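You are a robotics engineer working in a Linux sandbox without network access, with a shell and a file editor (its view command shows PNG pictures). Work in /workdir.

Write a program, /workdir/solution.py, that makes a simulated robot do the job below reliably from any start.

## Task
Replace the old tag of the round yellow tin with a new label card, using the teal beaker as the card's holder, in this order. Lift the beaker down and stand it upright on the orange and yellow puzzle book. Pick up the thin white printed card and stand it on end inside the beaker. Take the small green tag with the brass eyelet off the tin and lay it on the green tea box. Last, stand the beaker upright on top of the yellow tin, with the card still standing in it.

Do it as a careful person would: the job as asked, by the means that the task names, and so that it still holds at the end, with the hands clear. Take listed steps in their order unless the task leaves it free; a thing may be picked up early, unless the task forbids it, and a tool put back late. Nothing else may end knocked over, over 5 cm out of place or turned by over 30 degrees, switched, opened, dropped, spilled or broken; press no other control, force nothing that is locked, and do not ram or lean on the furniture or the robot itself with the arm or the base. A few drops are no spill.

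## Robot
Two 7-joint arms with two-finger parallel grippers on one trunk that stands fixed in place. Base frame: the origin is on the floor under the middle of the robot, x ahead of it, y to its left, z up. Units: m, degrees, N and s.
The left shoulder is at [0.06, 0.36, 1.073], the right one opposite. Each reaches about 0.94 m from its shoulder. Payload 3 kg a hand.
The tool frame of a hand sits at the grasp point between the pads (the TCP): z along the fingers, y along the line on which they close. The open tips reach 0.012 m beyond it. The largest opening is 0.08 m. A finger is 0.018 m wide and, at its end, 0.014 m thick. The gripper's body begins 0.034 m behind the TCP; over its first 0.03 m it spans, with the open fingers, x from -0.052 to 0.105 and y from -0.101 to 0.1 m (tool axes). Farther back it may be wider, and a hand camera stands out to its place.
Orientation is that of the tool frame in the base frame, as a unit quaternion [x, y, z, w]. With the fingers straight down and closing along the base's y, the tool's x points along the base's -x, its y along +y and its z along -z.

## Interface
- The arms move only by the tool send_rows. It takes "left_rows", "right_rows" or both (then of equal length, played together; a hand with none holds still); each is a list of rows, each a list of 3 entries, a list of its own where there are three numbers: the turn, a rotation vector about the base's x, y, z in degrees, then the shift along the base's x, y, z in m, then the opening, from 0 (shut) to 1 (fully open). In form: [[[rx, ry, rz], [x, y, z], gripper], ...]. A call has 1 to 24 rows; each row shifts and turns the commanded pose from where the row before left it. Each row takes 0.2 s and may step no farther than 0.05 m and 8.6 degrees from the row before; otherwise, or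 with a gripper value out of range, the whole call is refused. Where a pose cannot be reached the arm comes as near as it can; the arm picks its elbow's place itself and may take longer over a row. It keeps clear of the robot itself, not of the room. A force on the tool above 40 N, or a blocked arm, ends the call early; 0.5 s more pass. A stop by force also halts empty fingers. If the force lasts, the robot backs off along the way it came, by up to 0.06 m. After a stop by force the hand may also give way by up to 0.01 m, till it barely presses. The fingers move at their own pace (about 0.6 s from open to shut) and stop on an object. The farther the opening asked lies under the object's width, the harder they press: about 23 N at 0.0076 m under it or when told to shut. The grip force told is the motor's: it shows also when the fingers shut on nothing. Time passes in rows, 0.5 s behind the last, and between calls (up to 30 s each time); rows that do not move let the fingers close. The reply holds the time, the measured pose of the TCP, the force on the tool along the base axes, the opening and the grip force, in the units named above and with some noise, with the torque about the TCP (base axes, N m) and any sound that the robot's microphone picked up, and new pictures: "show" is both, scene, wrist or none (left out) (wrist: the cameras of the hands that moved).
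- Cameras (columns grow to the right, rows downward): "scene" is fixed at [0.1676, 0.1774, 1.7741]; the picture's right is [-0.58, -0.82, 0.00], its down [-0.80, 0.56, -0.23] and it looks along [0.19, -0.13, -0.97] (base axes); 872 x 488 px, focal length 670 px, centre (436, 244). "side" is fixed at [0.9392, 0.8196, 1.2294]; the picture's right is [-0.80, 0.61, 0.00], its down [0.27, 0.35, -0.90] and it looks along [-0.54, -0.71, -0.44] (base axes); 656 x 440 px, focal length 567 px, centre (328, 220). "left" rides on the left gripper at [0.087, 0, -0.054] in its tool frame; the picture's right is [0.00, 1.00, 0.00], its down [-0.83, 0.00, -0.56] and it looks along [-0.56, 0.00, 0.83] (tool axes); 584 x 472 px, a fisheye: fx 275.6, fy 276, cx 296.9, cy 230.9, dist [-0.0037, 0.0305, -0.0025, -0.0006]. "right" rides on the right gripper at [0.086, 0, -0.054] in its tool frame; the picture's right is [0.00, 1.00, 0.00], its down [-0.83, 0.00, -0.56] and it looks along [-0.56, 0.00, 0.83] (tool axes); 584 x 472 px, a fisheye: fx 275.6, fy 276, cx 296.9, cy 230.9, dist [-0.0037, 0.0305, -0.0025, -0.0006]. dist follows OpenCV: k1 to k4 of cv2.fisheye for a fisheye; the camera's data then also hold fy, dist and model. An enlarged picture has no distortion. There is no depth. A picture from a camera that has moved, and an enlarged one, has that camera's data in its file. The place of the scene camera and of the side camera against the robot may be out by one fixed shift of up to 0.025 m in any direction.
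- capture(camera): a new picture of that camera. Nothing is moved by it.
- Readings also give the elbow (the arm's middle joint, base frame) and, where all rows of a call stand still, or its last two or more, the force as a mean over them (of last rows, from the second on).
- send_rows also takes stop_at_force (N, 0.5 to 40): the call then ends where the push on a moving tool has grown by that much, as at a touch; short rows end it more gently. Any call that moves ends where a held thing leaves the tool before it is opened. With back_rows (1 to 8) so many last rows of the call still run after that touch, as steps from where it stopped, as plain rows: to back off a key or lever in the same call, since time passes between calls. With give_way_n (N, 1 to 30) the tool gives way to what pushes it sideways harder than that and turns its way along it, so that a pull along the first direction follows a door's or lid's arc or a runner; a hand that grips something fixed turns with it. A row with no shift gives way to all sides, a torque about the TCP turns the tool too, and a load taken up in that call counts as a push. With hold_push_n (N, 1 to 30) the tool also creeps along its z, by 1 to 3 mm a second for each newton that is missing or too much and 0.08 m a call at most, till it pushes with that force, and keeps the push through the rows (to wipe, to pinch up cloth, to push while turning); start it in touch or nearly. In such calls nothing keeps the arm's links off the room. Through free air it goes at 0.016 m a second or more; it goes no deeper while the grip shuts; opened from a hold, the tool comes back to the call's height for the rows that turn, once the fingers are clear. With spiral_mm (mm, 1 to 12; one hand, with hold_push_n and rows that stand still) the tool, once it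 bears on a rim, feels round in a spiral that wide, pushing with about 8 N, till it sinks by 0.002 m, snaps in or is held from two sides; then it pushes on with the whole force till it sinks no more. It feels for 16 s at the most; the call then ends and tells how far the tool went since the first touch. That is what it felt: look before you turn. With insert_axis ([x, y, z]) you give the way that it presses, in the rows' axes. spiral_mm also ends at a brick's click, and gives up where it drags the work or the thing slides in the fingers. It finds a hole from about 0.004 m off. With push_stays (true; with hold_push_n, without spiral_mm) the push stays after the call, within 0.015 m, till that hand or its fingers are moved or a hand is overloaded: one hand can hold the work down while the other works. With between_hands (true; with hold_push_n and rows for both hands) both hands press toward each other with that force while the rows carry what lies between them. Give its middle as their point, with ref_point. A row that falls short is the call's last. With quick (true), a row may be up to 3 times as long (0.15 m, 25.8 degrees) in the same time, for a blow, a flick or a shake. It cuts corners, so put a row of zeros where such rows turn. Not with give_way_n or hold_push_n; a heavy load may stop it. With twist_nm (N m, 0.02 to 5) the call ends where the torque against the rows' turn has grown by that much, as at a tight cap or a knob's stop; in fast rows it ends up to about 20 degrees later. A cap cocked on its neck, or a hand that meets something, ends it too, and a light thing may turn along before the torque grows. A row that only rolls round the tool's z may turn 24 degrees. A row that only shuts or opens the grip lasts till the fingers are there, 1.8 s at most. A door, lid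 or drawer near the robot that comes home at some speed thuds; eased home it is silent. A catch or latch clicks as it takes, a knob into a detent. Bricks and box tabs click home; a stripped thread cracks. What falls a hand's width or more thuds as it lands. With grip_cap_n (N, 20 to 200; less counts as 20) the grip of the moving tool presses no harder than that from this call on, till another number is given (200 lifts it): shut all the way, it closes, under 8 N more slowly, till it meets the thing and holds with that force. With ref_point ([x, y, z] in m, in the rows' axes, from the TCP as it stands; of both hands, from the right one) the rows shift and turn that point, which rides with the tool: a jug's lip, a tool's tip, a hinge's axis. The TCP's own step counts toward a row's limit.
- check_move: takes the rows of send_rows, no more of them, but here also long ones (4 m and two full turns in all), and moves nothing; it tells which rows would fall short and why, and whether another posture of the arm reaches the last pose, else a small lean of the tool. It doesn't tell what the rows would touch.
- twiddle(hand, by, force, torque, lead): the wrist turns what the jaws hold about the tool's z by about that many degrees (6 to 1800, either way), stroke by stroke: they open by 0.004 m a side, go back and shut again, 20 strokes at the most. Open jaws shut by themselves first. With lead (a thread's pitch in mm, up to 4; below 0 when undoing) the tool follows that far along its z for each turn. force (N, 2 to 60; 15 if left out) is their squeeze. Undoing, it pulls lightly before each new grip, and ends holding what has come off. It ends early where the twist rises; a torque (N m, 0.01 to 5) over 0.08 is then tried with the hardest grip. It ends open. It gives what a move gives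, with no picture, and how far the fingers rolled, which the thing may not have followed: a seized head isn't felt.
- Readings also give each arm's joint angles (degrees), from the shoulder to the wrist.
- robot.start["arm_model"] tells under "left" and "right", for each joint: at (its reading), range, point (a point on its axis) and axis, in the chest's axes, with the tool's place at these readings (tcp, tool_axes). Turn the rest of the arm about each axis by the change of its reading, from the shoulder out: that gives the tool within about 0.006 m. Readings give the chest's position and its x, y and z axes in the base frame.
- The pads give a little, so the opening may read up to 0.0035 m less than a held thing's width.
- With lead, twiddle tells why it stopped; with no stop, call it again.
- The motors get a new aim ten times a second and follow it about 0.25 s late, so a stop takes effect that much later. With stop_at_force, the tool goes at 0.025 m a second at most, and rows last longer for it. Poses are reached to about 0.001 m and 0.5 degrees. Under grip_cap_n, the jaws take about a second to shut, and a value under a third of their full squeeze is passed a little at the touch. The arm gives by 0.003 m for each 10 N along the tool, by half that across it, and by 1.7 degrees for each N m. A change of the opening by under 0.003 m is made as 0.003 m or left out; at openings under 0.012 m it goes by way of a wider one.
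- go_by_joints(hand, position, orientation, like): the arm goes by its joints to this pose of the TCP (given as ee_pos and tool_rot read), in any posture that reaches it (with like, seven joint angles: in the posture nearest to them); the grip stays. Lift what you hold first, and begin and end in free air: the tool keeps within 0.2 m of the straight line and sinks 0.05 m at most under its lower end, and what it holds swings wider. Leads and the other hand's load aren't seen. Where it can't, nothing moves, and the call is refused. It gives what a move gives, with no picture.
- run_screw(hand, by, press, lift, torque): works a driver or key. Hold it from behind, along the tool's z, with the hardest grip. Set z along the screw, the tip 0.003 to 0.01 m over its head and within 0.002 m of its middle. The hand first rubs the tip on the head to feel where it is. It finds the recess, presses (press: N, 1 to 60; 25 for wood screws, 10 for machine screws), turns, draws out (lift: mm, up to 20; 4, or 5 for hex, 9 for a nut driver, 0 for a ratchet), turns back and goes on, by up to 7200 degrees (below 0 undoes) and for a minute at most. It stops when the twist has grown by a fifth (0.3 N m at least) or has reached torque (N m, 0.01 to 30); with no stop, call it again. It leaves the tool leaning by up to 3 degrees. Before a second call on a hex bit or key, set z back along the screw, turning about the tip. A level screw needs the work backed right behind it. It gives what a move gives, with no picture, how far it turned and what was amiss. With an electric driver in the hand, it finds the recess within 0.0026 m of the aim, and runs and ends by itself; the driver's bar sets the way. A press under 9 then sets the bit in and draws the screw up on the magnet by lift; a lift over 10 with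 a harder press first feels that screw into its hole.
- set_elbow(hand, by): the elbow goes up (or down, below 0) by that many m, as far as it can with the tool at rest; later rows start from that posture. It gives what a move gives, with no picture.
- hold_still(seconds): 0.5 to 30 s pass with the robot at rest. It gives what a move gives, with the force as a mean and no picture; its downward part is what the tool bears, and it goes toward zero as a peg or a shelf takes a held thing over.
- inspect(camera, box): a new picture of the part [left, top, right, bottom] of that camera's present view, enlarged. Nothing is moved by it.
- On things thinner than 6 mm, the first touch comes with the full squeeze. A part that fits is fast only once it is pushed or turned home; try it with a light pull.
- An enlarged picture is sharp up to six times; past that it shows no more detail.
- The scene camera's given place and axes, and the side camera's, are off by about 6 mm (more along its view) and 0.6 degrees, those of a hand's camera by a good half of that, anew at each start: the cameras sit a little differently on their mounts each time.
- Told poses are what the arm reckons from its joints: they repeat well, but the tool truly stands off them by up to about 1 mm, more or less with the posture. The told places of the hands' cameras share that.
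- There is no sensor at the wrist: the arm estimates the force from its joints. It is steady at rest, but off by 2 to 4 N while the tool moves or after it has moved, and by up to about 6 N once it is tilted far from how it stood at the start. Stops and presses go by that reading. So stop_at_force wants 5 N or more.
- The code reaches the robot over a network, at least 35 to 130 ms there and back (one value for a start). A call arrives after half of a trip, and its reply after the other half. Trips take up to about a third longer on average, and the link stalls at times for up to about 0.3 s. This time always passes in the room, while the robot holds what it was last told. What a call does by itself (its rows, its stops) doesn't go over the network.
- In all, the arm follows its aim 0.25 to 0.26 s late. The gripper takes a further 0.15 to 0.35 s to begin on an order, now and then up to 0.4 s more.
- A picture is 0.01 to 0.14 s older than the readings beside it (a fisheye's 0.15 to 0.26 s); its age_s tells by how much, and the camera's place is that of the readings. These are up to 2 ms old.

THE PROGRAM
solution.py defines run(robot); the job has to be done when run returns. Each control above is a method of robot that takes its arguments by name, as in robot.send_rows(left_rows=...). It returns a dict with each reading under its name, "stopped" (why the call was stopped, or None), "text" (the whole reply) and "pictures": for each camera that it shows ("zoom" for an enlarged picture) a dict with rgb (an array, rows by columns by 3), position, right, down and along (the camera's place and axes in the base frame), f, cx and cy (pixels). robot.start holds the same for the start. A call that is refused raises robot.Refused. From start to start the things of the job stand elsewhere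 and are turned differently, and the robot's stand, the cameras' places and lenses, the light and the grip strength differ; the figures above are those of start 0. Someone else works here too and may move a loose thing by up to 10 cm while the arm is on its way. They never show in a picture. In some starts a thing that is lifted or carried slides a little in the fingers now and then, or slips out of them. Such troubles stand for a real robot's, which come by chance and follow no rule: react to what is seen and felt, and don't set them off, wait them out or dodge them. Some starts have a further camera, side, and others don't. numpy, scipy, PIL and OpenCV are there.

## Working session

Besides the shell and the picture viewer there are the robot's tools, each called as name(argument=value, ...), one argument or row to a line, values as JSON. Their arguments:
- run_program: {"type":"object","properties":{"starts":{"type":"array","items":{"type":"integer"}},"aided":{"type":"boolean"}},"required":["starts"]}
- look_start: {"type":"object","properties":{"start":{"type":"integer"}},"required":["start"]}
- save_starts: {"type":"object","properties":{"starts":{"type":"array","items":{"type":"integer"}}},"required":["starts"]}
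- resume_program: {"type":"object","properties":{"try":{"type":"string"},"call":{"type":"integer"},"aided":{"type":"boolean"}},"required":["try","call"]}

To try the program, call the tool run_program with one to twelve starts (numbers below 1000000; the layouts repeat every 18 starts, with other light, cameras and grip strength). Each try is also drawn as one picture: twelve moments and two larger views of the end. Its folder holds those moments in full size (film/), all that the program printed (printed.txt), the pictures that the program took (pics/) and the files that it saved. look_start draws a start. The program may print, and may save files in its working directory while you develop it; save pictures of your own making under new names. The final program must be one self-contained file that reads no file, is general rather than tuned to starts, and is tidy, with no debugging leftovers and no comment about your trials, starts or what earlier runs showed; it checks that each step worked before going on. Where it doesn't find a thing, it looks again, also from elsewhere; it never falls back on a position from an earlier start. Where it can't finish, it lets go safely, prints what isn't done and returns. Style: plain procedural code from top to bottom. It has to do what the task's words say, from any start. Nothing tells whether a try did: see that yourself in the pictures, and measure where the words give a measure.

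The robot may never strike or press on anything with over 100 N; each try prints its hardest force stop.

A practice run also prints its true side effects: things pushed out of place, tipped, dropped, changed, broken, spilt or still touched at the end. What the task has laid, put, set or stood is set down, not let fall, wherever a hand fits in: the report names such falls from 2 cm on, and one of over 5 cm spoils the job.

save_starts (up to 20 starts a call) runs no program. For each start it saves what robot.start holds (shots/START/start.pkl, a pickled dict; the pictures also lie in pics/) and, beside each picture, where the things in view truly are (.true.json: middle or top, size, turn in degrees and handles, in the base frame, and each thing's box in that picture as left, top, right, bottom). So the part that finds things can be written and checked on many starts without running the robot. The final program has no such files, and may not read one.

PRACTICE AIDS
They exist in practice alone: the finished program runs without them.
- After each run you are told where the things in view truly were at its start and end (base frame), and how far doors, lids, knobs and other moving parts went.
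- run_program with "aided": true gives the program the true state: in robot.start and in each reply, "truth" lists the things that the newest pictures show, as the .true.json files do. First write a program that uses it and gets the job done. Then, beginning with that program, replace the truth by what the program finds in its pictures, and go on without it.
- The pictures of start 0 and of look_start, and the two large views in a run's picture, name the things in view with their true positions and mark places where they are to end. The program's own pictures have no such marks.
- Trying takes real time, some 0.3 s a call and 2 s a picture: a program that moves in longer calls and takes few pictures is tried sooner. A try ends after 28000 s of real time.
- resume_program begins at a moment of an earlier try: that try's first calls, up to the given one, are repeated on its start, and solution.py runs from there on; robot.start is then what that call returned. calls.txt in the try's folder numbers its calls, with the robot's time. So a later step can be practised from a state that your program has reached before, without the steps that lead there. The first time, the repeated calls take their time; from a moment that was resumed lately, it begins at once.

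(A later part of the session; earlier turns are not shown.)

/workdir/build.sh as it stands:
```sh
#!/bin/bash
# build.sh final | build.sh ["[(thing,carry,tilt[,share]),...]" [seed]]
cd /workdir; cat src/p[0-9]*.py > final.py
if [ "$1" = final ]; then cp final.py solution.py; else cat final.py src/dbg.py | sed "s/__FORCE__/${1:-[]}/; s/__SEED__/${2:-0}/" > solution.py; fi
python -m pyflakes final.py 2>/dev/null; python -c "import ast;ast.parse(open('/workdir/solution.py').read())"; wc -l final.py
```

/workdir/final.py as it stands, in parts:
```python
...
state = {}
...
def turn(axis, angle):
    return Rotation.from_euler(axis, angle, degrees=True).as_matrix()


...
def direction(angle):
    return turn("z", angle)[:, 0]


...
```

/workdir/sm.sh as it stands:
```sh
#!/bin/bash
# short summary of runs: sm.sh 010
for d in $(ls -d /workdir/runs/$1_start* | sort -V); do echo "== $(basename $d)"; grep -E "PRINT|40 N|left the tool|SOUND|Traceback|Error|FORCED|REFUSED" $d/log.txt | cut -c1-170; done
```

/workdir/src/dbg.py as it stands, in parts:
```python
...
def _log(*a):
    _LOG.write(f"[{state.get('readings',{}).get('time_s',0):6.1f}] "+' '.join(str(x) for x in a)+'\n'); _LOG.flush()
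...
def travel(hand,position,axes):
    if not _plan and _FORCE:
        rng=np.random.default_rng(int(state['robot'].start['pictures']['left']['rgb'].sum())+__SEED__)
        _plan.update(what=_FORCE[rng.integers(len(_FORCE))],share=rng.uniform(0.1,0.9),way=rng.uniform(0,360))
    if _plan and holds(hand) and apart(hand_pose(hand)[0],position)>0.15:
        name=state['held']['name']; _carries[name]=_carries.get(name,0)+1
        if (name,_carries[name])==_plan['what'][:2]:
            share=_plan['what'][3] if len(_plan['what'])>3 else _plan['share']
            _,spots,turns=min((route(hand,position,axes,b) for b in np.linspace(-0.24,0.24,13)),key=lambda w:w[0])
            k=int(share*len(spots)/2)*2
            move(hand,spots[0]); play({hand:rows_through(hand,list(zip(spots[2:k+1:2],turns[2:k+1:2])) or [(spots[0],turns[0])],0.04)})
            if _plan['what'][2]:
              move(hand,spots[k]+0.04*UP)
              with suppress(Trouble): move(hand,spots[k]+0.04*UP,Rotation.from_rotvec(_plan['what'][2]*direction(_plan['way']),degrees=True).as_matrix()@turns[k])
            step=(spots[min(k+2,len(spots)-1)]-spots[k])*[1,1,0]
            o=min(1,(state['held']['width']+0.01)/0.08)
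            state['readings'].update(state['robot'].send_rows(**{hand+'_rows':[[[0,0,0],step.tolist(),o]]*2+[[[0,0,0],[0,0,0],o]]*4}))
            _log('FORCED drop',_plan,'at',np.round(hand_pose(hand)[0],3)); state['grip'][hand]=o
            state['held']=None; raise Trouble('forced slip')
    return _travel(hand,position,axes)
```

run_program(
  starts=[60,61,62,63,64,65],
  aided=true,
)

```text
start 60: the program ran to its end; ended at 251 s after 114 calls; force stops 0; side effects: none; picture: runs/032_start60/film.png
truly, at the start (base frame, m): picnic beaker middle [0.48, 0.395, 0.755], turned -90.0 degrees; puzzle book middle [0.373, -0.274, 0.634], turned -82.0 degrees; code card middle [0.53, 0.175, 0.76], turned -90.0 degrees; tarp tab with an open eyelet middle [0.745, 0.201, 0.687], turned -90.0 degrees; tea box middle [0.48, 0.395, 0.667], turned -90.0 degrees; mint tin middle [0.745, 0.201, 0.655], turned -90.0 degrees; candles box middle [0.53, 0.175, 0.695], turned -90.0 degrees; speaker key middle [0.762, -0.016, 0.716], slid to -0.0 (shut 0.0, open 0.003); fan rotor middle [0.821, -0.269, 0.996], turned to 0.0 degrees (shut 0.0, open 360.0); cordless fan middle [0.822, -0.264, 0.867], turned -98.0 degrees; snack packet middle [0.456, -0.105, 0.64], turned -65.0 degrees
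truly, at the end (base frame, m): picnic beaker middle [0.746, 0.2, 0.73], turned -108.0 degrees; puzzle book middle [0.373, -0.274, 0.634], turned -82.0 degrees; code card middle [0.746, 0.2, 0.735], turned 27.0 degrees; tarp tab with an open eyelet middle [0.481, 0.396, 0.712], turned -90.0 degrees; tea box middle [0.48, 0.395, 0.667], turned -90.0 degrees; mint tin middle [0.745, 0.201, 0.655], turned -90.0 degrees
truly, parts that move: speaker key slides from 0 (shut) to 3 (open) mm: -0 at the start, -0 to -0 on the way, -0 at the end; fan rotor turns from 0 (shut) to 360 (open) degrees: 0 at the start, 0 to 0 on the way, 0 at the end; fan speed key slides from 0 (shut) to 3 (open) mm: -0 at the start, -0 to -0 on the way, -0 at the end

start 61: the program ran to its end; ended at 239 s after 114 calls; force stops 0; side effects: none; picture: runs/032_start61/film.png
truly, at the start (base frame, m): picnic beaker middle [0.48, 0.295, 0.755], turned -90.0 degrees; puzzle book middle [0.373, -0.374, 0.634], turned -82.0 degrees; code card middle [0.53, 0.075, 0.76], turned -90.0 degrees; tarp tab with an open eyelet middle [0.745, 0.101, 0.687], turned -90.0 degrees; tea box middle [0.48, 0.295, 0.667], turned -90.0 degrees; mint tin middle [0.745, 0.101, 0.655], turned -90.0 degrees; fan rotor middle [0.821, -0.369, 0.996], turned to 0.0 degrees (shut 0.0, open 360.0); cordless fan middle [0.822, -0.364, 0.867], turned -98.0 degrees; speaker key middle [0.762, -0.116, 0.716], slid to -0.0 (shut 0.0, open 0.003)
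truly, at the end (base frame, m): picnic beaker middle [0.747, 0.1, 0.73], turned -102.0 degrees; puzzle book middle [0.373, -0.374, 0.634], turned -82.0 degrees; code card middle [0.749, 0.099, 0.741], turned -23.0 degrees; tarp tab with an open eyelet middle [0.482, 0.302, 0.712], turned -90.0 degrees; tea box middle [0.48, 0.295, 0.667], turned -90.0 degrees; mint tin middle [0.745, 0.101, 0.655], turned -90.0 degrees
truly, parts that move: fan rotor turns from 0 (shut) to 360 (open) degrees: 0 at the start, 0 to 0 on the way, 0 at the end; speaker key slides from 0 (shut) to 3 (open) mm: -0 at the start, -0 to -0 on the way, -0 at the end; fan speed key slides from 0 (shut) to 3 (open) mm: -0 at the start, -0 to -0 on the way, -0 at the end

start 62: the program ran to its end; ended at 250 s after 114 calls; force stops 0; side effects: none; picture: runs/032_start62/film.png
truly, at the start (base frame, m): picnic beaker middle [0.53, 0.295, 0.755], turned -90.0 degrees; puzzle book middle [0.423, -0.374, 0.634], turned -82.0 degrees; code card middle [0.58, 0.075, 0.76], turned -90.0 degrees; tarp tab with an open eyelet middle [0.795, 0.101, 0.687], turned -90.0 degrees; tea box middle [0.53, 0.295, 0.667], turned -90.0 degrees; mint tin middle [0.795, 0.101, 0.655], turned -90.0 degrees; candles box middle [0.58, 0.075, 0.695], turned -90.0 degrees; card box middle [0.344, -0.007, 0.662], turned -115.0 degrees; snack packet middle [0.506, -0.205, 0.64], turned -65.0 degrees
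truly, at the end (base frame, m): picnic beaker middle [0.796, 0.1, 0.73], turned -103.0 degrees; puzzle book middle [0.423, -0.374, 0.634], turned -82.0 degrees; code card middle [0.796, 0.102, 0.735], turned 93.0 degrees; tarp tab with an open eyelet middle [0.532, 0.294, 0.712], turned -90.0 degrees; tea box middle [0.53, 0.295, 0.667], turned -90.0 degrees; mint tin middle [0.795, 0.101, 0.655], turned -90.0 degrees
truly, parts that move: fan speed key slides from 0 (shut) to 3 (open) mm: -0 at the start, -0 to -0 on the way, -0 at the end; speaker key slides from 0 (shut) to 3 (open) mm: -0 at the start, -0 to -0 on the way, -0 at the end; fan rotor turns from 0 (shut) to 360 (open) degrees: 0 at the start, 0 to 0 on the way, 0 at the end

start 63: the program ran to its end; ended at 308 s after 135 calls; force stops 0; side effects: none; picture: runs/032_start63/film.png
truly, at the start (base frame, m): picnic beaker middle [0.53, 0.395, 0.755], turned -90.0 degrees; puzzle book middle [0.423, -0.274, 0.634], turned -82.0 degrees; code card middle [0.58, 0.175, 0.76], turned -90.0 degrees; tarp tab with an open eyelet middle [0.795, 0.201, 0.687], turned -90.0 degrees; tea box middle [0.53, 0.395, 0.667], turned -90.0 degrees; mint tin middle [0.795, 0.201, 0.655], turned -90.0 degrees; snack packet middle [0.506, -0.105, 0.64], turned -65.0 degrees; candles box middle [0.58, 0.175, 0.695], turned -90.0 degrees; card box middle [0.344, 0.093, 0.662], turned -115.0 degrees; fan rotor middle [0.871, -0.269, 0.996], turned to 0.0 degrees (shut 0.0, open 360.0)
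truly, at the end (base frame, m): picnic beaker middle [0.796, 0.201, 0.73], turned -107.0 degrees; puzzle book middle [0.423, -0.274, 0.634], turned -82.0 degrees; code card middle [0.797, 0.201, 0.735], turned 10.0 degrees; tarp tab with an open eyelet middle [0.531, 0.395, 0.712], turned -90.0 degrees; tea box middle [0.531, 0.395, 0.667], turned -90.0 degrees; mint tin middle [0.795, 0.201, 0.655], turned -90.0 degrees
truly, parts that move: fan rotor turns from 0 (shut) to 360 (open) degrees: 0 at the start, 0 to 0 on the way, 0 at the end; fan speed key slides from 0 (shut) to 3 (open) mm: -0 at the start, -0 to -0 on the way, -0 at the end; speaker key slides from 0 (shut) to 3 (open) mm: -0 at the start, -0 to -0 on the way, -0 at the end
Trouble: the tag is no longer in the fingers

start 64: the program ran to its end; ended at 244 s after 113 calls; force stops 0; side effects: none; picture: runs/032_start64/film.png
truly, at the start (base frame, m): picnic beaker middle [0.48, 0.345, 0.755], turned -90.0 degrees; puzzle book middle [0.373, -0.324, 0.634], turned -82.0 degrees; code card middle [0.53, 0.125, 0.76], turned -90.0 degrees; tarp tab with an open eyelet middle [0.745, 0.151, 0.687], turned -90.0 degrees; tea box middle [0.48, 0.345, 0.667], turned -90.0 degrees; mint tin middle [0.745, 0.151, 0.655], turned -90.0 degrees
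truly, at the end (base frame, m): picnic beaker middle [0.747, 0.151, 0.73], turned -105.0 degrees; puzzle book middle [0.373, -0.324, 0.634], turned -82.0 degrees; code card middle [0.747, 0.15, 0.735], turned -99.0 degrees; tarp tab with an open eyelet middle [0.482, 0.345, 0.712], turned -90.0 degrees; tea box middle [0.48, 0.345, 0.667], turned -90.0 degrees; mint tin middle [0.745, 0.151, 0.655], turned -90.0 degrees
truly, parts that move: fan rotor turns from 0 (shut) to 360 (open) degrees: 0 at the start, 0 to 0 on the way, 0 at the end; fan speed key slides from 0 (shut) to 3 (open) mm: -0 at the start, -0 to -0 on the way, -0 at the end; speaker key slides from 0 (shut) to 3 (open) mm: -0 at the start, -0 to -0 on the way, -0 at the end

start 65: the program ran to its end; ended at 253 s after 114 calls; force stops 0; side effects: none; picture: runs/032_start65/film.png
truly, at the start (base frame, m): picnic beaker middle [0.48, 0.345, 0.755], turned -90.0 degrees; puzzle book middle [0.373, -0.324, 0.634], turned -82.0 degrees; code card middle [0.53, 0.125, 0.76], turned -90.0 degrees; tarp tab with an open eyelet middle [0.745, 0.151, 0.687], turned -90.0 degrees; tea box middle [0.48, 0.345, 0.667], turned -90.0 degrees; mint tin middle [0.745, 0.151, 0.655], turned -90.0 degrees; fan rotor middle [0.821, -0.319, 0.996], turned to 0.0 degrees (shut 0.0, open 360.0); speaker key middle [0.762, -0.065, 0.716], slid to -0.0 (shut 0.0, open 0.003); candles box middle [0.53, 0.125, 0.695], turned -90.0 degrees; cordless fan middle [0.822, -0.313, 0.867], turned -98.0 degrees; snack packet middle [0.456, -0.155, 0.64], turned -65.0 degrees; portable speaker middle [0.762, -0.065, 0.672], turned -98.0 degrees; leather handbag middle [0.612, -0.342, 0.717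], turned -140.0 degrees; card box middle [0.294, 0.043, 0.662], turned -115.0 degrees
truly, at the end (base frame, m): picnic beaker middle [0.746, 0.151, 0.73], turned -105.0 degrees; puzzle book middle [0.373, -0.324, 0.634], turned -82.0 degrees; code card middle [0.746, 0.151, 0.735], turned 95.0 degrees; tarp tab with an open eyelet middle [0.481, 0.344, 0.712], turned -90.0 degrees; tea box middle [0.48, 0.345, 0.667], turned -90.0 degrees; mint tin middle [0.745, 0.151, 0.655], turned -90.0 degrees
truly, parts that move: fan rotor turns from 0 (shut) to 360 (open) degrees: 0 at the start, 0 to 0 on the way, 0 at the end; speaker key slides from 0 (shut) to 3 (open) mm: -0 at the start, -0 to -0 on the way, -0 at the end; fan speed key slides from 0 (shut) to 3 (open) mm: -0 at the start, -0 to -0 on the way, -0 at the end
```

```bash
cd /workdir; grep -n -B6 -A6 "PRINT" runs/032_start63/log.txt | cut -c1-220; cat >> src/dbg.py <<'E'
# belief shifts: as if someone had moved things
def _shift(names):
    rng=state.setdefault('_rng',np.random.default_rng(int(state['robot'].start['pictures']['left']['rgb'].sum())+__SEED__))
    d=rng.uniform(0.05,0.1)*direction(rng.uniform(0,360)); t=turn('z',rng.uniform(-20,20))
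    for n in names:
        if n in state['places']: state['places'][n]={**state['places'][n],'middle':state['places'][n]['middle']+d,'axes':t@state['places'][n]['axes']}
    _log('FORCED shift',names,np.round(d,3))
def _shifted(name,which):
    fn=globals()[name]
    def w(*a):
        key=(name,a)
        if _SHIFT and key not in state.setdefault('_seen',set()):
            state['_seen'].add(key)
            for names in which(*a): _shift(names)
        return fn(*a)
    globals()[name]=w
_SHIFT=_FORCE=='shift'
if _SHIFT: _FORCE=[]
_shifted('stand_beaker_on',lambda s:[['beaker','tea box'],['book']] if s=='book' else [['beaker','book'],['tin']])
_shifted('put_card_in_beaker',lambda:[['card'],['beaker','book']])
_shifted('lay_tag_on_tea_box',lambda:[['tag','tin'],['tea box']])
E
sed -i 's|s/__SEED__/${2:-0}/|s/__SEED__/${2:-0}/g|' build.sh; ./build.sh "'shift'" 1
```

```text
126-[ 168.5] move left [0.7938 0.1999 0.7122] z[ 0.  0. -1.]y[-0.04  1.    0.  ]  -> False at [0.794  0.2005 0.7125] q [6, 68, 9, 64, -11, 48, 20] F [-0.5, 0.7, 0.6] o 0.0325 2.0s
127-[ 170.7] move left [0.7938 0.1999 0.6982] z[ 0.  0. -1.]y[-0.04  1.    0.  ] {'step': 0.002, 'feel': 6} -> False at [0.7941 0.2002 0.698 ] q [6, 70, 9, 63, -11, 48, 20] F [-0.4, 1.1, 1.0] o 0.0325 3.1s
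128-[ 171.9] set_grip left 0  -> 0.0125  2.2s
129-[ 171.9] take_hold left tag  -> None  0.0s
130-[ 173.0] move left [0.7941 0.2001 0.7225]  -> False at [0.7944 0.1998 0.7222] q [5, 67, 11, 65, -13, 49, 20] F [0.1, -0.3, 1.2] o 0.0125 2.2s
131-[ 173.0] STOP call 76 stopped in row 7 (left hand): the held thing left the tool; the commanded pose is now the measured one
132:[ 175.1] PRINT Trouble: the tag is no longer in the fingers
133-[ 176.4] set_grip left 0.012  -> 0.0119  2.0s
134-[ 182.6] park left right  -> None at [0.3499 0.5002 1.1497] q [-22, -44, -3, 146, -2, 78, -24] F [0.1, 0.6, 1.2] o 0.0119 7.4s
135-[ 187.8] VIEW 18 left
136-[ 187.8] VIEW 19 right
137-[ 191.3] VIEW 20 left
138-[ 191.3] VIEW 21 right
1388 final.py
```

run_program(
  starts=[0,1,2,3,4,5],
  aided=true,
)

```text
start 0: the program ran to its end; ended at 377 s after 178 calls; force stops 1, the hardest at 40 N; side effects: none; picture: runs/033_start0/film.png
truly, at the start (base frame, m): picnic beaker middle [0.48, 0.445, 0.755], turned -90.0 degrees; puzzle book middle [0.373, -0.224, 0.634], turned -82.0 degrees; code card middle [0.53, 0.225, 0.76], turned -90.0 degrees; tarp tab with an open eyelet middle [0.745, 0.251, 0.687], turned -90.0 degrees; tea box middle [0.48, 0.445, 0.667], turned -90.0 degrees; mint tin middle [0.745, 0.251, 0.655], turned -90.0 degrees; fan rotor middle [0.821, -0.219, 0.996], turned to 0.0 degrees (shut 0.0, open 360.0); cordless fan middle [0.822, -0.214, 0.867], turned -98.0 degrees; speaker key middle [0.762, 0.034, 0.716], slid to -0.0 (shut 0.0, open 0.003)
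truly, at the end (base frame, m): picnic beaker middle [0.765, 0.224, 0.73], turned -113.0 degrees; puzzle book middle [0.373, -0.224, 0.634], turned -82.0 degrees; code card middle [0.766, 0.224, 0.746], turned 48.0 degrees; tarp tab with an open eyelet middle [0.481, 0.445, 0.712], turned -90.0 degrees; tea box middle [0.48, 0.445, 0.667], turned -90.0 degrees; mint tin middle [0.764, 0.224, 0.655], turned -77.0 degrees
truly, parts that move: fan rotor turns from 0 (shut) to 360 (open) degrees: 0 at the start, 0 to 0 on the way, 0 at the end; speaker key slides from 0 (shut) to 3 (open) mm: -0 at the start, -0 to -0 on the way, -0 at the end; fan speed key slides from 0 (shut) to 3 (open) mm: -0 at the start, -0 to -0 on the way, -0 at the end
Trouble: the right hand cannot reach [0.621 0.249 0.91 ]
Trouble: stopped in row 4 (left hand): the force on the tool passed its limit at 40 N (the readings are from after the stop); the commanded pose is now the measured one

start 1: the program ran to its end; ended at 311 s after 168 calls; force stops 0; side effects: none; picture: runs/033_start1/film.png
truly, at the start (base frame, m): picnic beaker middle [0.48, 0.345, 0.755], turned -90.0 degrees; puzzle book middle [0.373, -0.324, 0.634], turned -82.0 degrees; code card middle [0.53, 0.125, 0.76], turned -90.0 degrees; tarp tab with an open eyelet middle [0.745, 0.151, 0.687], turned -90.0 degrees; tea box middle [0.48, 0.345, 0.667], turned -90.0 degrees; mint tin middle [0.745, 0.151, 0.655], turned -90.0 degrees; speaker key middle [0.762, -0.065, 0.716], slid to -0.0 (shut 0.0, open 0.003); fan rotor middle [0.821, -0.319, 0.996], turned to 0.0 degrees (shut 0.0, open 360.0); candles box middle [0.53, 0.125, 0.695], turned -90.0 degrees; cordless fan middle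 [0.822, -0.313, 0.867], turned -98.0 degrees; portable speaker middle [0.762, -0.065, 0.672], turned -98.0 degrees; snack packet middle [0.456, -0.155, 0.64], turned -65.0 degrees; low bamboo table middle [0.58, 0.045, 0.316], turned -90.0 degrees; fan speed key middle [0.764, -0.26, 0.667], slid to -0.0 (shut 0.0, open 0.003)
truly, at the end (base frame, m): picnic beaker middle [0.746, 0.151, 0.73], turned -105.0 degrees; puzzle book middle [0.373, -0.324, 0.634], turned -82.0 degrees; code card middle [0.746, 0.151, 0.735], turned 154.0 degrees; tarp tab with an open eyelet middle [0.481, 0.345, 0.712], turned -90.0 degrees; tea box middle [0.48, 0.345, 0.667], turned -90.0 degrees; mint tin middle [0.745, 0.151, 0.655], turned -90.0 degrees
truly, parts that move: speaker key slides from 0 (shut) to 3 (open) mm: -0 at the start, -0 to -0 on the way, -0 at the end; fan rotor turns from 0 (shut) to 360 (open) degrees: 0 at the start, 0 to 0 on the way, 0 at the end; fan speed key slides from 0 (shut) to 3 (open) mm: -0 at the start, -0 to -0 on the way, -0 at the end
Trouble: the beaker is not where it was

start 2: the program ran to its end; ended at 710 s after 315 calls; force stops 0; side effects: beaker tipped; picture: runs/033_start2/film.png
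truly, at the start (base frame, m): picnic beaker middle [0.48, 0.345, 0.755], turned -90.0 degrees; puzzle book middle [0.373, -0.324, 0.634], turned -82.0 degrees; code card middle [0.53, 0.125, 0.76], turned -90.0 degrees; tarp tab with an open eyelet middle [0.745, 0.151, 0.687], turned -90.0 degrees; tea box middle [0.48, 0.345, 0.667], turned -90.0 degrees; mint tin middle [0.745, 0.151, 0.655], turned -90.0 degrees; fan rotor middle [0.821, -0.319, 0.996], turned to 0.0 degrees (shut 0.0, open 360.0); cordless fan middle [0.822, -0.314, 0.867], turned -98.0 degrees; speaker key middle [0.762, -0.066, 0.716], slid to -0.0 (shut 0.0, open 0.003); candles box middle [0.53, 0.125, 0.695], turned -90.0 degrees
truly, at the end (base frame, m): picnic beaker middle [0.404, -0.845, 0.035], turned 170.0 degrees; puzzle book middle [0.372, -0.325, 0.634], turned -82.0 degrees; code card middle [0.532, 0.105, 0.76], turned -91.0 degrees; tarp tab with an open eyelet middle [0.745, 0.151, 0.687], turned -90.0 degrees; tea box middle [0.507, 0.379, 0.667], turned -108.0 degrees; mint tin middle [0.745, 0.151, 0.655], turned -90.0 degrees
truly, parts that move: fan rotor turns from 0 (shut) to 360 (open) degrees: 0 at the start, 0 to 0 on the way, 0 at the end; speaker key slides from 0 (shut) to 3 (open) mm: -0 at the start, -0 to -0 on the way, -0 at the end; fan speed key slides from 0 (shut) to 3 (open) mm: -0 at the start, -0 to -0 on the way, -0 at the end
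Trouble: the beaker found no footing on the book
Trouble: the beaker is not where it was
Trouble: the beaker is not where it was
Trouble: the beaker is not where it was
Trouble: the beaker is not where it was
Trouble: the beaker is not where it was
Trouble: the beaker is not where it was
Trouble: the beaker is not to be seen
Trouble: the beaker is not where it was
Trouble: the left hand cannot reach [0.446 0.38  0.726]
Not done: stand the beaker on the puzzle book
Not done: stand the card in the beaker
Not done: lay the tag on the tea box
Not done: stand the beaker on the tin

start 3: the program ran to its end; ended at 347 s after 166 calls; force stops 0; side effects: none; picture: runs/033_start3/film.png
truly, at the start (base frame, m): picnic beaker middle [0.48, 0.345, 0.755], turned -90.0 degrees; puzzle book middle [0.373, -0.324, 0.634], turned -82.0 degrees; code card middle [0.53, 0.125, 0.76], turned -90.0 degrees; tarp tab with an open eyelet middle [0.745, 0.151, 0.687], turned -90.0 degrees; tea box middle [0.48, 0.345, 0.667], turned -90.0 degrees; mint tin middle [0.745, 0.151, 0.655], turned -90.0 degrees; candles box middle [0.53, 0.125, 0.695], turned -90.0 degrees; snack packet middle [0.456, -0.155, 0.64], turned -65.0 degrees; fan rotor middle [0.821, -0.319, 0.996], turned to 0.0 degrees (shut 0.0, open 360.0); speaker key middle [0.762, -0.065, 0.716], slid to -0.0 (shut 0.0, open 0.003); card box middle [0.294, 0.043, 0.662], turned -115.0 degrees; cordless fan middle [0.822, -0.313, 0.867], turned -98.0 degrees
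truly, at the end (base frame, m): picnic beaker middle [0.747, 0.15, 0.73], turned -95.0 degrees; puzzle book middle [0.373, -0.324, 0.634], turned -82.0 degrees; code card middle [0.747, 0.15, 0.747], turned 33.0 degrees; tarp tab with an open eyelet middle [0.482, 0.344, 0.712], turned -91.0 degrees; tea box middle [0.481, 0.345, 0.667], turned -90.0 degrees; mint tin middle [0.745, 0.151, 0.655], turned -90.0 degrees
truly, parts that move: fan rotor turns from 0 (shut) to 360 (open) degrees: 0 at the start, 0 to 0 on the way, 0 at the end; speaker key slides from 0 (shut) to 3 (open) mm: -0 at the start, -0 to -0 on the way, -0 at the end; fan speed key slides from 0 (shut) to 3 (open) mm: -0 at the start, -0 to -0 on the way, -0 at the end
Trouble: the tea box is not where it was

start 4: the program ran to its end; ended at 562 s after 279 calls; force stops 0; side effects: yellow tin tipped; yellow tin was pushed out of place; picture: runs/033_start4/film.png
truly, at the start (base frame, m): picnic beaker middle [0.48, 0.345, 0.755], turned -90.0 degrees; puzzle book middle [0.373, -0.324, 0.634], turned -82.0 degrees; code card middle [0.53, 0.125, 0.76], turned -90.0 degrees; tarp tab with an open eyelet middle [0.745, 0.151, 0.687], turned -90.0 degrees; tea box middle [0.48, 0.345, 0.667], turned -90.0 degrees; mint tin middle [0.745, 0.151, 0.655], turned -90.0 degrees; candles box middle [0.53, 0.125, 0.695], turned -90.0 degrees; fan rotor middle [0.821, -0.319, 0.996], turned to 0.0 degrees (shut 0.0, open 360.0)
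truly, at the end (base frame, m): picnic beaker middle [0.697, 0.174, 0.749], turned -105.0 degrees; puzzle book middle [0.373, -0.324, 0.634], turned -82.0 degrees; code card middle [0.697, 0.175, 0.754], turned 86.0 degrees; tarp tab with an open eyelet middle [0.479, 0.345, 0.712], turned -94.0 degrees; tea box middle [0.479, 0.345, 0.667], turned -90.0 degrees; mint tin middle [0.694, 0.181, 0.664], turned -152.0 degrees
truly, parts that move: fan rotor turns from 0 (shut) to 360 (open) degrees: 0 at the start, 0 to 0 on the way, 0 at the end; fan speed key slides from 0 (shut) to 3 (open) mm: -0 at the start, -0 to -0 on the way, -0 at the end; speaker key slides from 0 (shut) to 3 (open) mm: -0 at the start, -0 to -0 on the way, -0 at the end; cool box lid turns from 0 (shut) to 80 (open) degrees: -0 at the start, -0 to -0 on the way, -0 at the end
Trouble: the left hand cannot reach [0.479 0.345 0.79 ]
Trouble: the tin is not where it was
Trouble: the tin is not to be seen
Trouble: the tin is not to be seen
Trouble: the tin is not to be seen
Trouble: the tin is not to be seen
Trouble: the tin is not to be seen
Trouble: the tin is not to be seen
Trouble: the tin is not to be seen
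Not done: stand the beaker on the tin

start 5: the program ran to its end; ended at 394 s after 186 calls; force stops 0; side effects: none; picture: runs/033_start5/film.png
truly, at the start (base frame, m): picnic beaker middle [0.53, 0.395, 0.755], turned -90.0 degrees; puzzle book middle [0.423, -0.274, 0.634], turned -82.0 degrees; code card middle [0.58, 0.175, 0.76], turned -90.0 degrees; tarp tab with an open eyelet middle [0.795, 0.201, 0.687], turned -90.0 degrees; tea box middle [0.53, 0.395, 0.667], turned -90.0 degrees; mint tin middle [0.795, 0.201, 0.655], turned -90.0 degrees; card box middle [0.344, 0.093, 0.662], turned -115.0 degrees; snack packet middle [0.506, -0.105, 0.64], turned -65.0 degrees
truly, at the end (base frame, m): picnic beaker middle [0.795, 0.201, 0.73], turned -103.0 degrees; puzzle book middle [0.423, -0.274, 0.634], turned -82.0 degrees; code card middle [0.796, 0.201, 0.735], turned 14.0 degrees; tarp tab with an open eyelet middle [0.531, 0.395, 0.712], turned -92.0 degrees; tea box middle [0.53, 0.395, 0.667], turned -90.0 degrees; mint tin middle [0.795, 0.201, 0.655], turned -90.0 degrees
truly, parts that move: fan rotor turns from 0 (shut) to 360 (open) degrees: 0 at the start, 0 to 0 on the way, 0 at the end; speaker key slides from 0 (shut) to 3 (open) mm: -0 at the start, -0 to -0 on the way, -0 at the end; fan speed key slides from 0 (shut) to 3 (open) mm: -0 at the start, -0 to -0 on the way, -0 at the end
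Trouble: the beaker is no longer in the fingers
Trouble: the beaker is not where it was
```

```bash
cd /workdir; cat > cl.sh <<'E'
#!/bin/bash
# cl.sh dir from to : compact log between times
awk -v a=$2 -v b=$3 '{t=substr($0,2,6)+0} /^\[/ && t>=a && t<=b' /workdir/runs/$1/log.txt | grep -vE "^\[.{6}\] (search|VIEW|park|clearing)" | sed -E 's/ q \[[^]]*\]//; s/z\[[^]]*\]y\[[^]]*\]//; s/ [0-9.]+s$//; s/ +/ /g' | cut -c1-${4:-150}
E
chmod +x cl.sh; ./sm.sh 033 | head -70; ./cl.sh 033_start2 15 110
```

```text
== 033_start0
[  21.9] FORCED shift ['beaker', 'tea box'] [0.045 0.027 0.   ]
[  21.9] FORCED shift ['book'] [0.018 0.089 0.   ]
[  94.4] FORCED shift ['card'] [0.072 0.002 0.   ]
[  94.4] FORCED shift ['beaker', 'book'] [ 0.002 -0.077  0.   ]
[ 106.8] PRINT Trouble: the right hand cannot reach [0.621 0.249 0.91 ]
[ 210.0] FORCED shift ['tag', 'tin'] [-0.002 -0.094  0.   ]
[ 210.0] FORCED shift ['tea box'] [-0.048 -0.053  0.   ]
[ 230.4] STOP call 106 stopped in row 4 (left hand): the force on the tool passed its limit at 40 N (the readings are from after the 
[ 231.7] PRINT Trouble: stopped in row 4 (left hand): the force on the tool passed its limit at 40 N (the readings are from after the stop); the commanded pose is now the
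[ 310.7] FORCED shift ['beaker', 'book'] [ 0.043 -0.057  0.   ]
[ 310.7] FORCED shift ['tin'] [ 0.067 -0.03   0.   ]
== 033_start1
[  20.2] FORCED shift ['beaker', 'tea box'] [0.08 0.05 0.  ]
[  20.2] FORCED shift ['book'] [ 0.03  -0.067  0.   ]
[  57.1] PRINT Trouble: the beaker is not where it was
[ 134.2] FORCED shift ['card'] [-0.085  0.009  0.   ]
[ 134.2] FORCED shift ['beaker', 'book'] [-0.058  0.049  0.   ]
[ 206.0] FORCED shift ['tag', 'tin'] [0.047 0.047 0.   ]
[ 206.0] FORCED shift ['tea box'] [-0.007 -0.085  0.   ]
[ 246.4] FORCED shift ['beaker', 'book'] [-0.077 -0.015  0.   ]
[ 246.4] FORCED shift ['tin'] [-0.057 -0.016  0.   ]
== 033_start2
[  23.0] FORCED shift ['beaker', 'tea box'] [ 0.086 -0.028  0.   ]
[  23.0] FORCED shift ['book'] [ 0.046 -0.061  0.   ]
[ 114.5] PRINT Trouble: the beaker found no footing on the book
[ 220.8] FORCED shift ['card'] [-0.072  0.037  0.   ]
[ 220.8] FORCED shift ['beaker', 'book'] [ 0.01  -0.087  0.   ]
[ 292.1] SOUND heard: thud
[ 295.1] PRINT Trouble: the beaker is not where it was
[ 359.2] PRINT Trouble: the beaker is not where it was
[ 409.9] PRINT Trouble: the beaker is not where it was
[ 466.4] PRINT Trouble: the beaker is not where it was
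[ 511.8] PRINT Trouble: the beaker is not where it was
[ 563.0] PRINT Trouble: the beaker is not where it was
[ 585.4] PRINT Trouble: the beaker is not to be seen
[ 645.7] PRINT Trouble: the beaker is not where it was
[ 703.6] PRINT Trouble: the left hand cannot reach [0.446 0.38  0.726]
[ 710.0] PRINT Not done: stand the beaker on the puzzle book
[ 710.0] PRINT Not done: stand the card in the beaker
[ 710.0] PRINT Not done: lay the tag on the tea box
[ 710.0] PRINT Not done: stand the beaker on the tin
== 033_start3
[  23.8] FORCED shift ['beaker', 'tea box'] [-0.019 -0.064  0.   ]
[  23.8] FORCED shift ['book'] [0.026 0.052 0.   ]
[  96.8] FORCED shift ['card'] [-0.057  0.008  0.   ]
[  96.8] FORCED shift ['beaker', 'book'] [-0.02  -0.046  0.   ]
[ 169.8] FORCED shift ['tag', 'tin'] [-0.067  0.035  0.   ]
[ 169.8] FORCED shift ['tea box'] [ 0.011 -0.09   0.   ]
[ 194.4] PRINT Trouble: the tea box is not where it was
[ 282.3] FORCED shift ['beaker', 'book'] [-0.051 -0.068  0.   ]
[ 282.3] FORCED shift ['tin'] [0.063 0.029 0.   ]
== 033_start4
[  20.2] FORCED shift ['beaker', 'tea box'] [0.032 0.062 0.   ]
[  20.2] FORCED shift ['book'] [ 0.031 -0.055  0.   ]
[  67.0] PRINT Trouble: the left hand cannot reach [0.479 0.345 0.79 ]
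[ 141.0] FORCED shift ['card'] [-0.07  -0.008  0.   ]
[ 141.0] FORCED shift ['beaker', 'book'] [-0.052 -0.008  0.   ]
[ 211.4] FORCED shift ['tag', 'tin'] [0.07  0.063 0.   ]
[ 211.4] FORCED shift ['tea box'] [0.056 0.081 0.   ]
[ 252.4] FORCED shift ['beaker', 'book'] [-0.073 -0.049  0.   ]
[ 252.4] FORCED shift ['tin'] [ 0.05  -0.082  0.   ]
[ 284.4] PRINT Trouble: the tin is not where it was
[ 388.3] PRINT Trouble: the tin is not to be seen
[ 416.7] PRINT Trouble: the tin is not to be seen
[ 444.5] PRINT Trouble: the tin is not to be seen
[ 473.8] PRINT Trouble: the tin is not to be seen
[ 501.5] PRINT Trouble: the tin is not to be seen
[ 531.1] PRINT Trouble: the tin is not to be seen
[ 562.2] PRINT Trouble: the tin is not to be seen
[ 23.0] survey 0 -> None table 0.6317 book [ 0.3715 -0.3255 0.6362] yaw -82.1 lean 0.0 s 0.91 | tin [0.7425 0.1479 0.6567] yaw -1.5 lean 0.0 s 0.66 | 
[ 23.0] FORCED shift ['beaker', 'tea box'] [ 0.086 -0.028 0. ]
[ 23.0] FORCED shift ['book'] [ 0.046 -0.061 0. ]
[ 23.0] first_reachable . beaker -> plan right cost 0.26 (0, 20) 0 
[ 54.1] set_grip right 0.08 -> 0.08 
[ 63.2] travel right [0.5659 0.3161 0.9368] -> None at [0.566 0.3144 0.9374] F [1.0, 0.6, 1.5] o 0.08
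[ 64.4] locate beaker . None -> False [0.4799 0.3443 0.7542] yaw 0.1 lean 0.0 s 0.73 TRUE err [-0.1 -0.7 -0.8]
[ 64.4] first_reachable . beaker -> plan right cost 0.24 (0, 20) 0 
[ 65.9] set_grip right 0.08 -> 0.08 
[ 67.4] travel right [0.4799 0.3443 0.9372] -> None at [0.48 0.3442 0.9373] F [0.6, 1.2, 3.2] o 0.08
[ 68.6] locate beaker . None -> True [0.4804 0.3436 0.7543] yaw -0.4 lean 0.0 s 0.74 TRUE err [ 0.4 -1.4 -0.7]
[ 70.0] move right [0.4804 0.3436 0.8323] -> False at [0.4802 0.3441 0.8329] F [1.5, -1.4, 1.8] o 0.08
[ 71.2] locate beaker . None -> True [0.4753 0.3396 0.7583] yaw -0.4 lean 0.0 s 0.61 TRUE err [-4.7 -5.4 3.3]
[ 72.2] move right [0.4753 0.3396 0.8363] -> False at [0.476 0.3388 0.8355] F [0.7, 0.2, 2.9] o 0.08
[ 75.3] move right [0.4753 0.3396 0.7913] {'step': 0.004, 'feel': 8} -> False at [0.4744 0.3402 0.7912] F [0.5, 0.0, 0.6] o 0.08
[ 77.0] set_grip right 0 -> 0.068 
[ 77.0] take_hold right beaker -> None 
[ 84.2] travel right [ 0.4177 -0.3854 0.7733] -> None at [ 0.4174 -0.3861 0.7736] F [0.5, 3.0, 1.4] o 0.067
[ 85.4] locate book . -> False [ 0.3728 -0.3241 0.6346] yaw -82.1 lean 0.0 s 0.83 TRUE err [-0.2 -0.1 0.6]
[ 87.2] travel right [ 0.3727 -0.3231 0.7717] -> None at [ 0.3723 -0.3218 0.7722] F [1.2, 2.3, 0.0] o 0.067
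[ 88.5] locate book . -> True [ 0.3725 -0.3234 0.6348] yaw -82.0 lean 0.0 s 0.96 TRUE err [-0.5 0.6 0.8]
[ 90.2] move right [ 0.3723 -0.3225 0.7509] {'step': 0.012} -> False at [ 0.3727 -0.3224 0.7504] F [1.0, 2.1, 1.4] o 0.067
[ 90.2] STOP call 31 stopped in row 20 (right hand): touch 
[ 95.1] move right [ 0.3723 -0.3225 0.7119] {'step': 0.002, 'feel': 6} -> True at [ 0.3724 -0.3226 0.7144] F [2.9, 1.4, 3.3] o 0.067
[ 95.1] set_down right [ 0.3723 -0.3225 0.7219] -> False 
[ 96.0] move right [ 0.3724 -0.3226 0.7479] -> False at [ 0.3729 -0.3226 0.7478] F [1.0, 3.2, 1.2] o 0.067
[ 96.8] travel right [ 0.3723 -0.3225 0.7719] -> None at [ 0.3716 -0.3225 0.772 ] F [1.5, 2.7, -0.1] o 0.067
[ 98.1] locate book . -> True [ 0.3723 -0.3237 0.6347] yaw -82.0 lean 0.1 s 0.95 TRUE err [-0.7 0.3 0.7]
[ 99.8] move right [ 0.3721 -0.3227 0.7508] {'step': 0.012} -> False at [ 0.3725 -0.3224 0.7505] F [1.4, 0.6, 0.4] o 0.067
[ 99.8] STOP call 36 stopped in row 20 (right hand): touch 
[ 104.8] move right [ 0.3721 -0.3227 0.7118] {'step': 0.002, 'feel': 6} -> True at [ 0.3724 -0.3224 0.7142] F [-0.2, 0.7, 3.6] o 0.067
[ 104.8] set_down right [ 0.3721 -0.3227 0.7218] -> False 
[ 105.7] move right [ 0.3724 -0.3224 0.7478] -> False at [ 0.3725 -0.3225 0.7483] F [0.8, 2.4, 1.6] o 0.067
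[ 106.5] travel right [ 0.3721 -0.3227 0.7718] -> None at [ 0.3721 -0.323 0.7715] F [2.3, 0.3, 1.3] o 0.067
[ 107.8] locate book . -> True [ 0.3723 -0.3236 0.6346] yaw -82.0 lean 0.1 s 0.96 TRUE err [-0.7 0.4 0.6]
[ 109.7] move right [ 0.3721 -0.3227 0.7508] {'step': 0.012} -> False at [ 0.372 -0.3231 0.7502] F [0.8, 0.9, 1.2] o 0.067
[ 109.7] STOP call 41 stopped in row 20 (right hand): touch 
```

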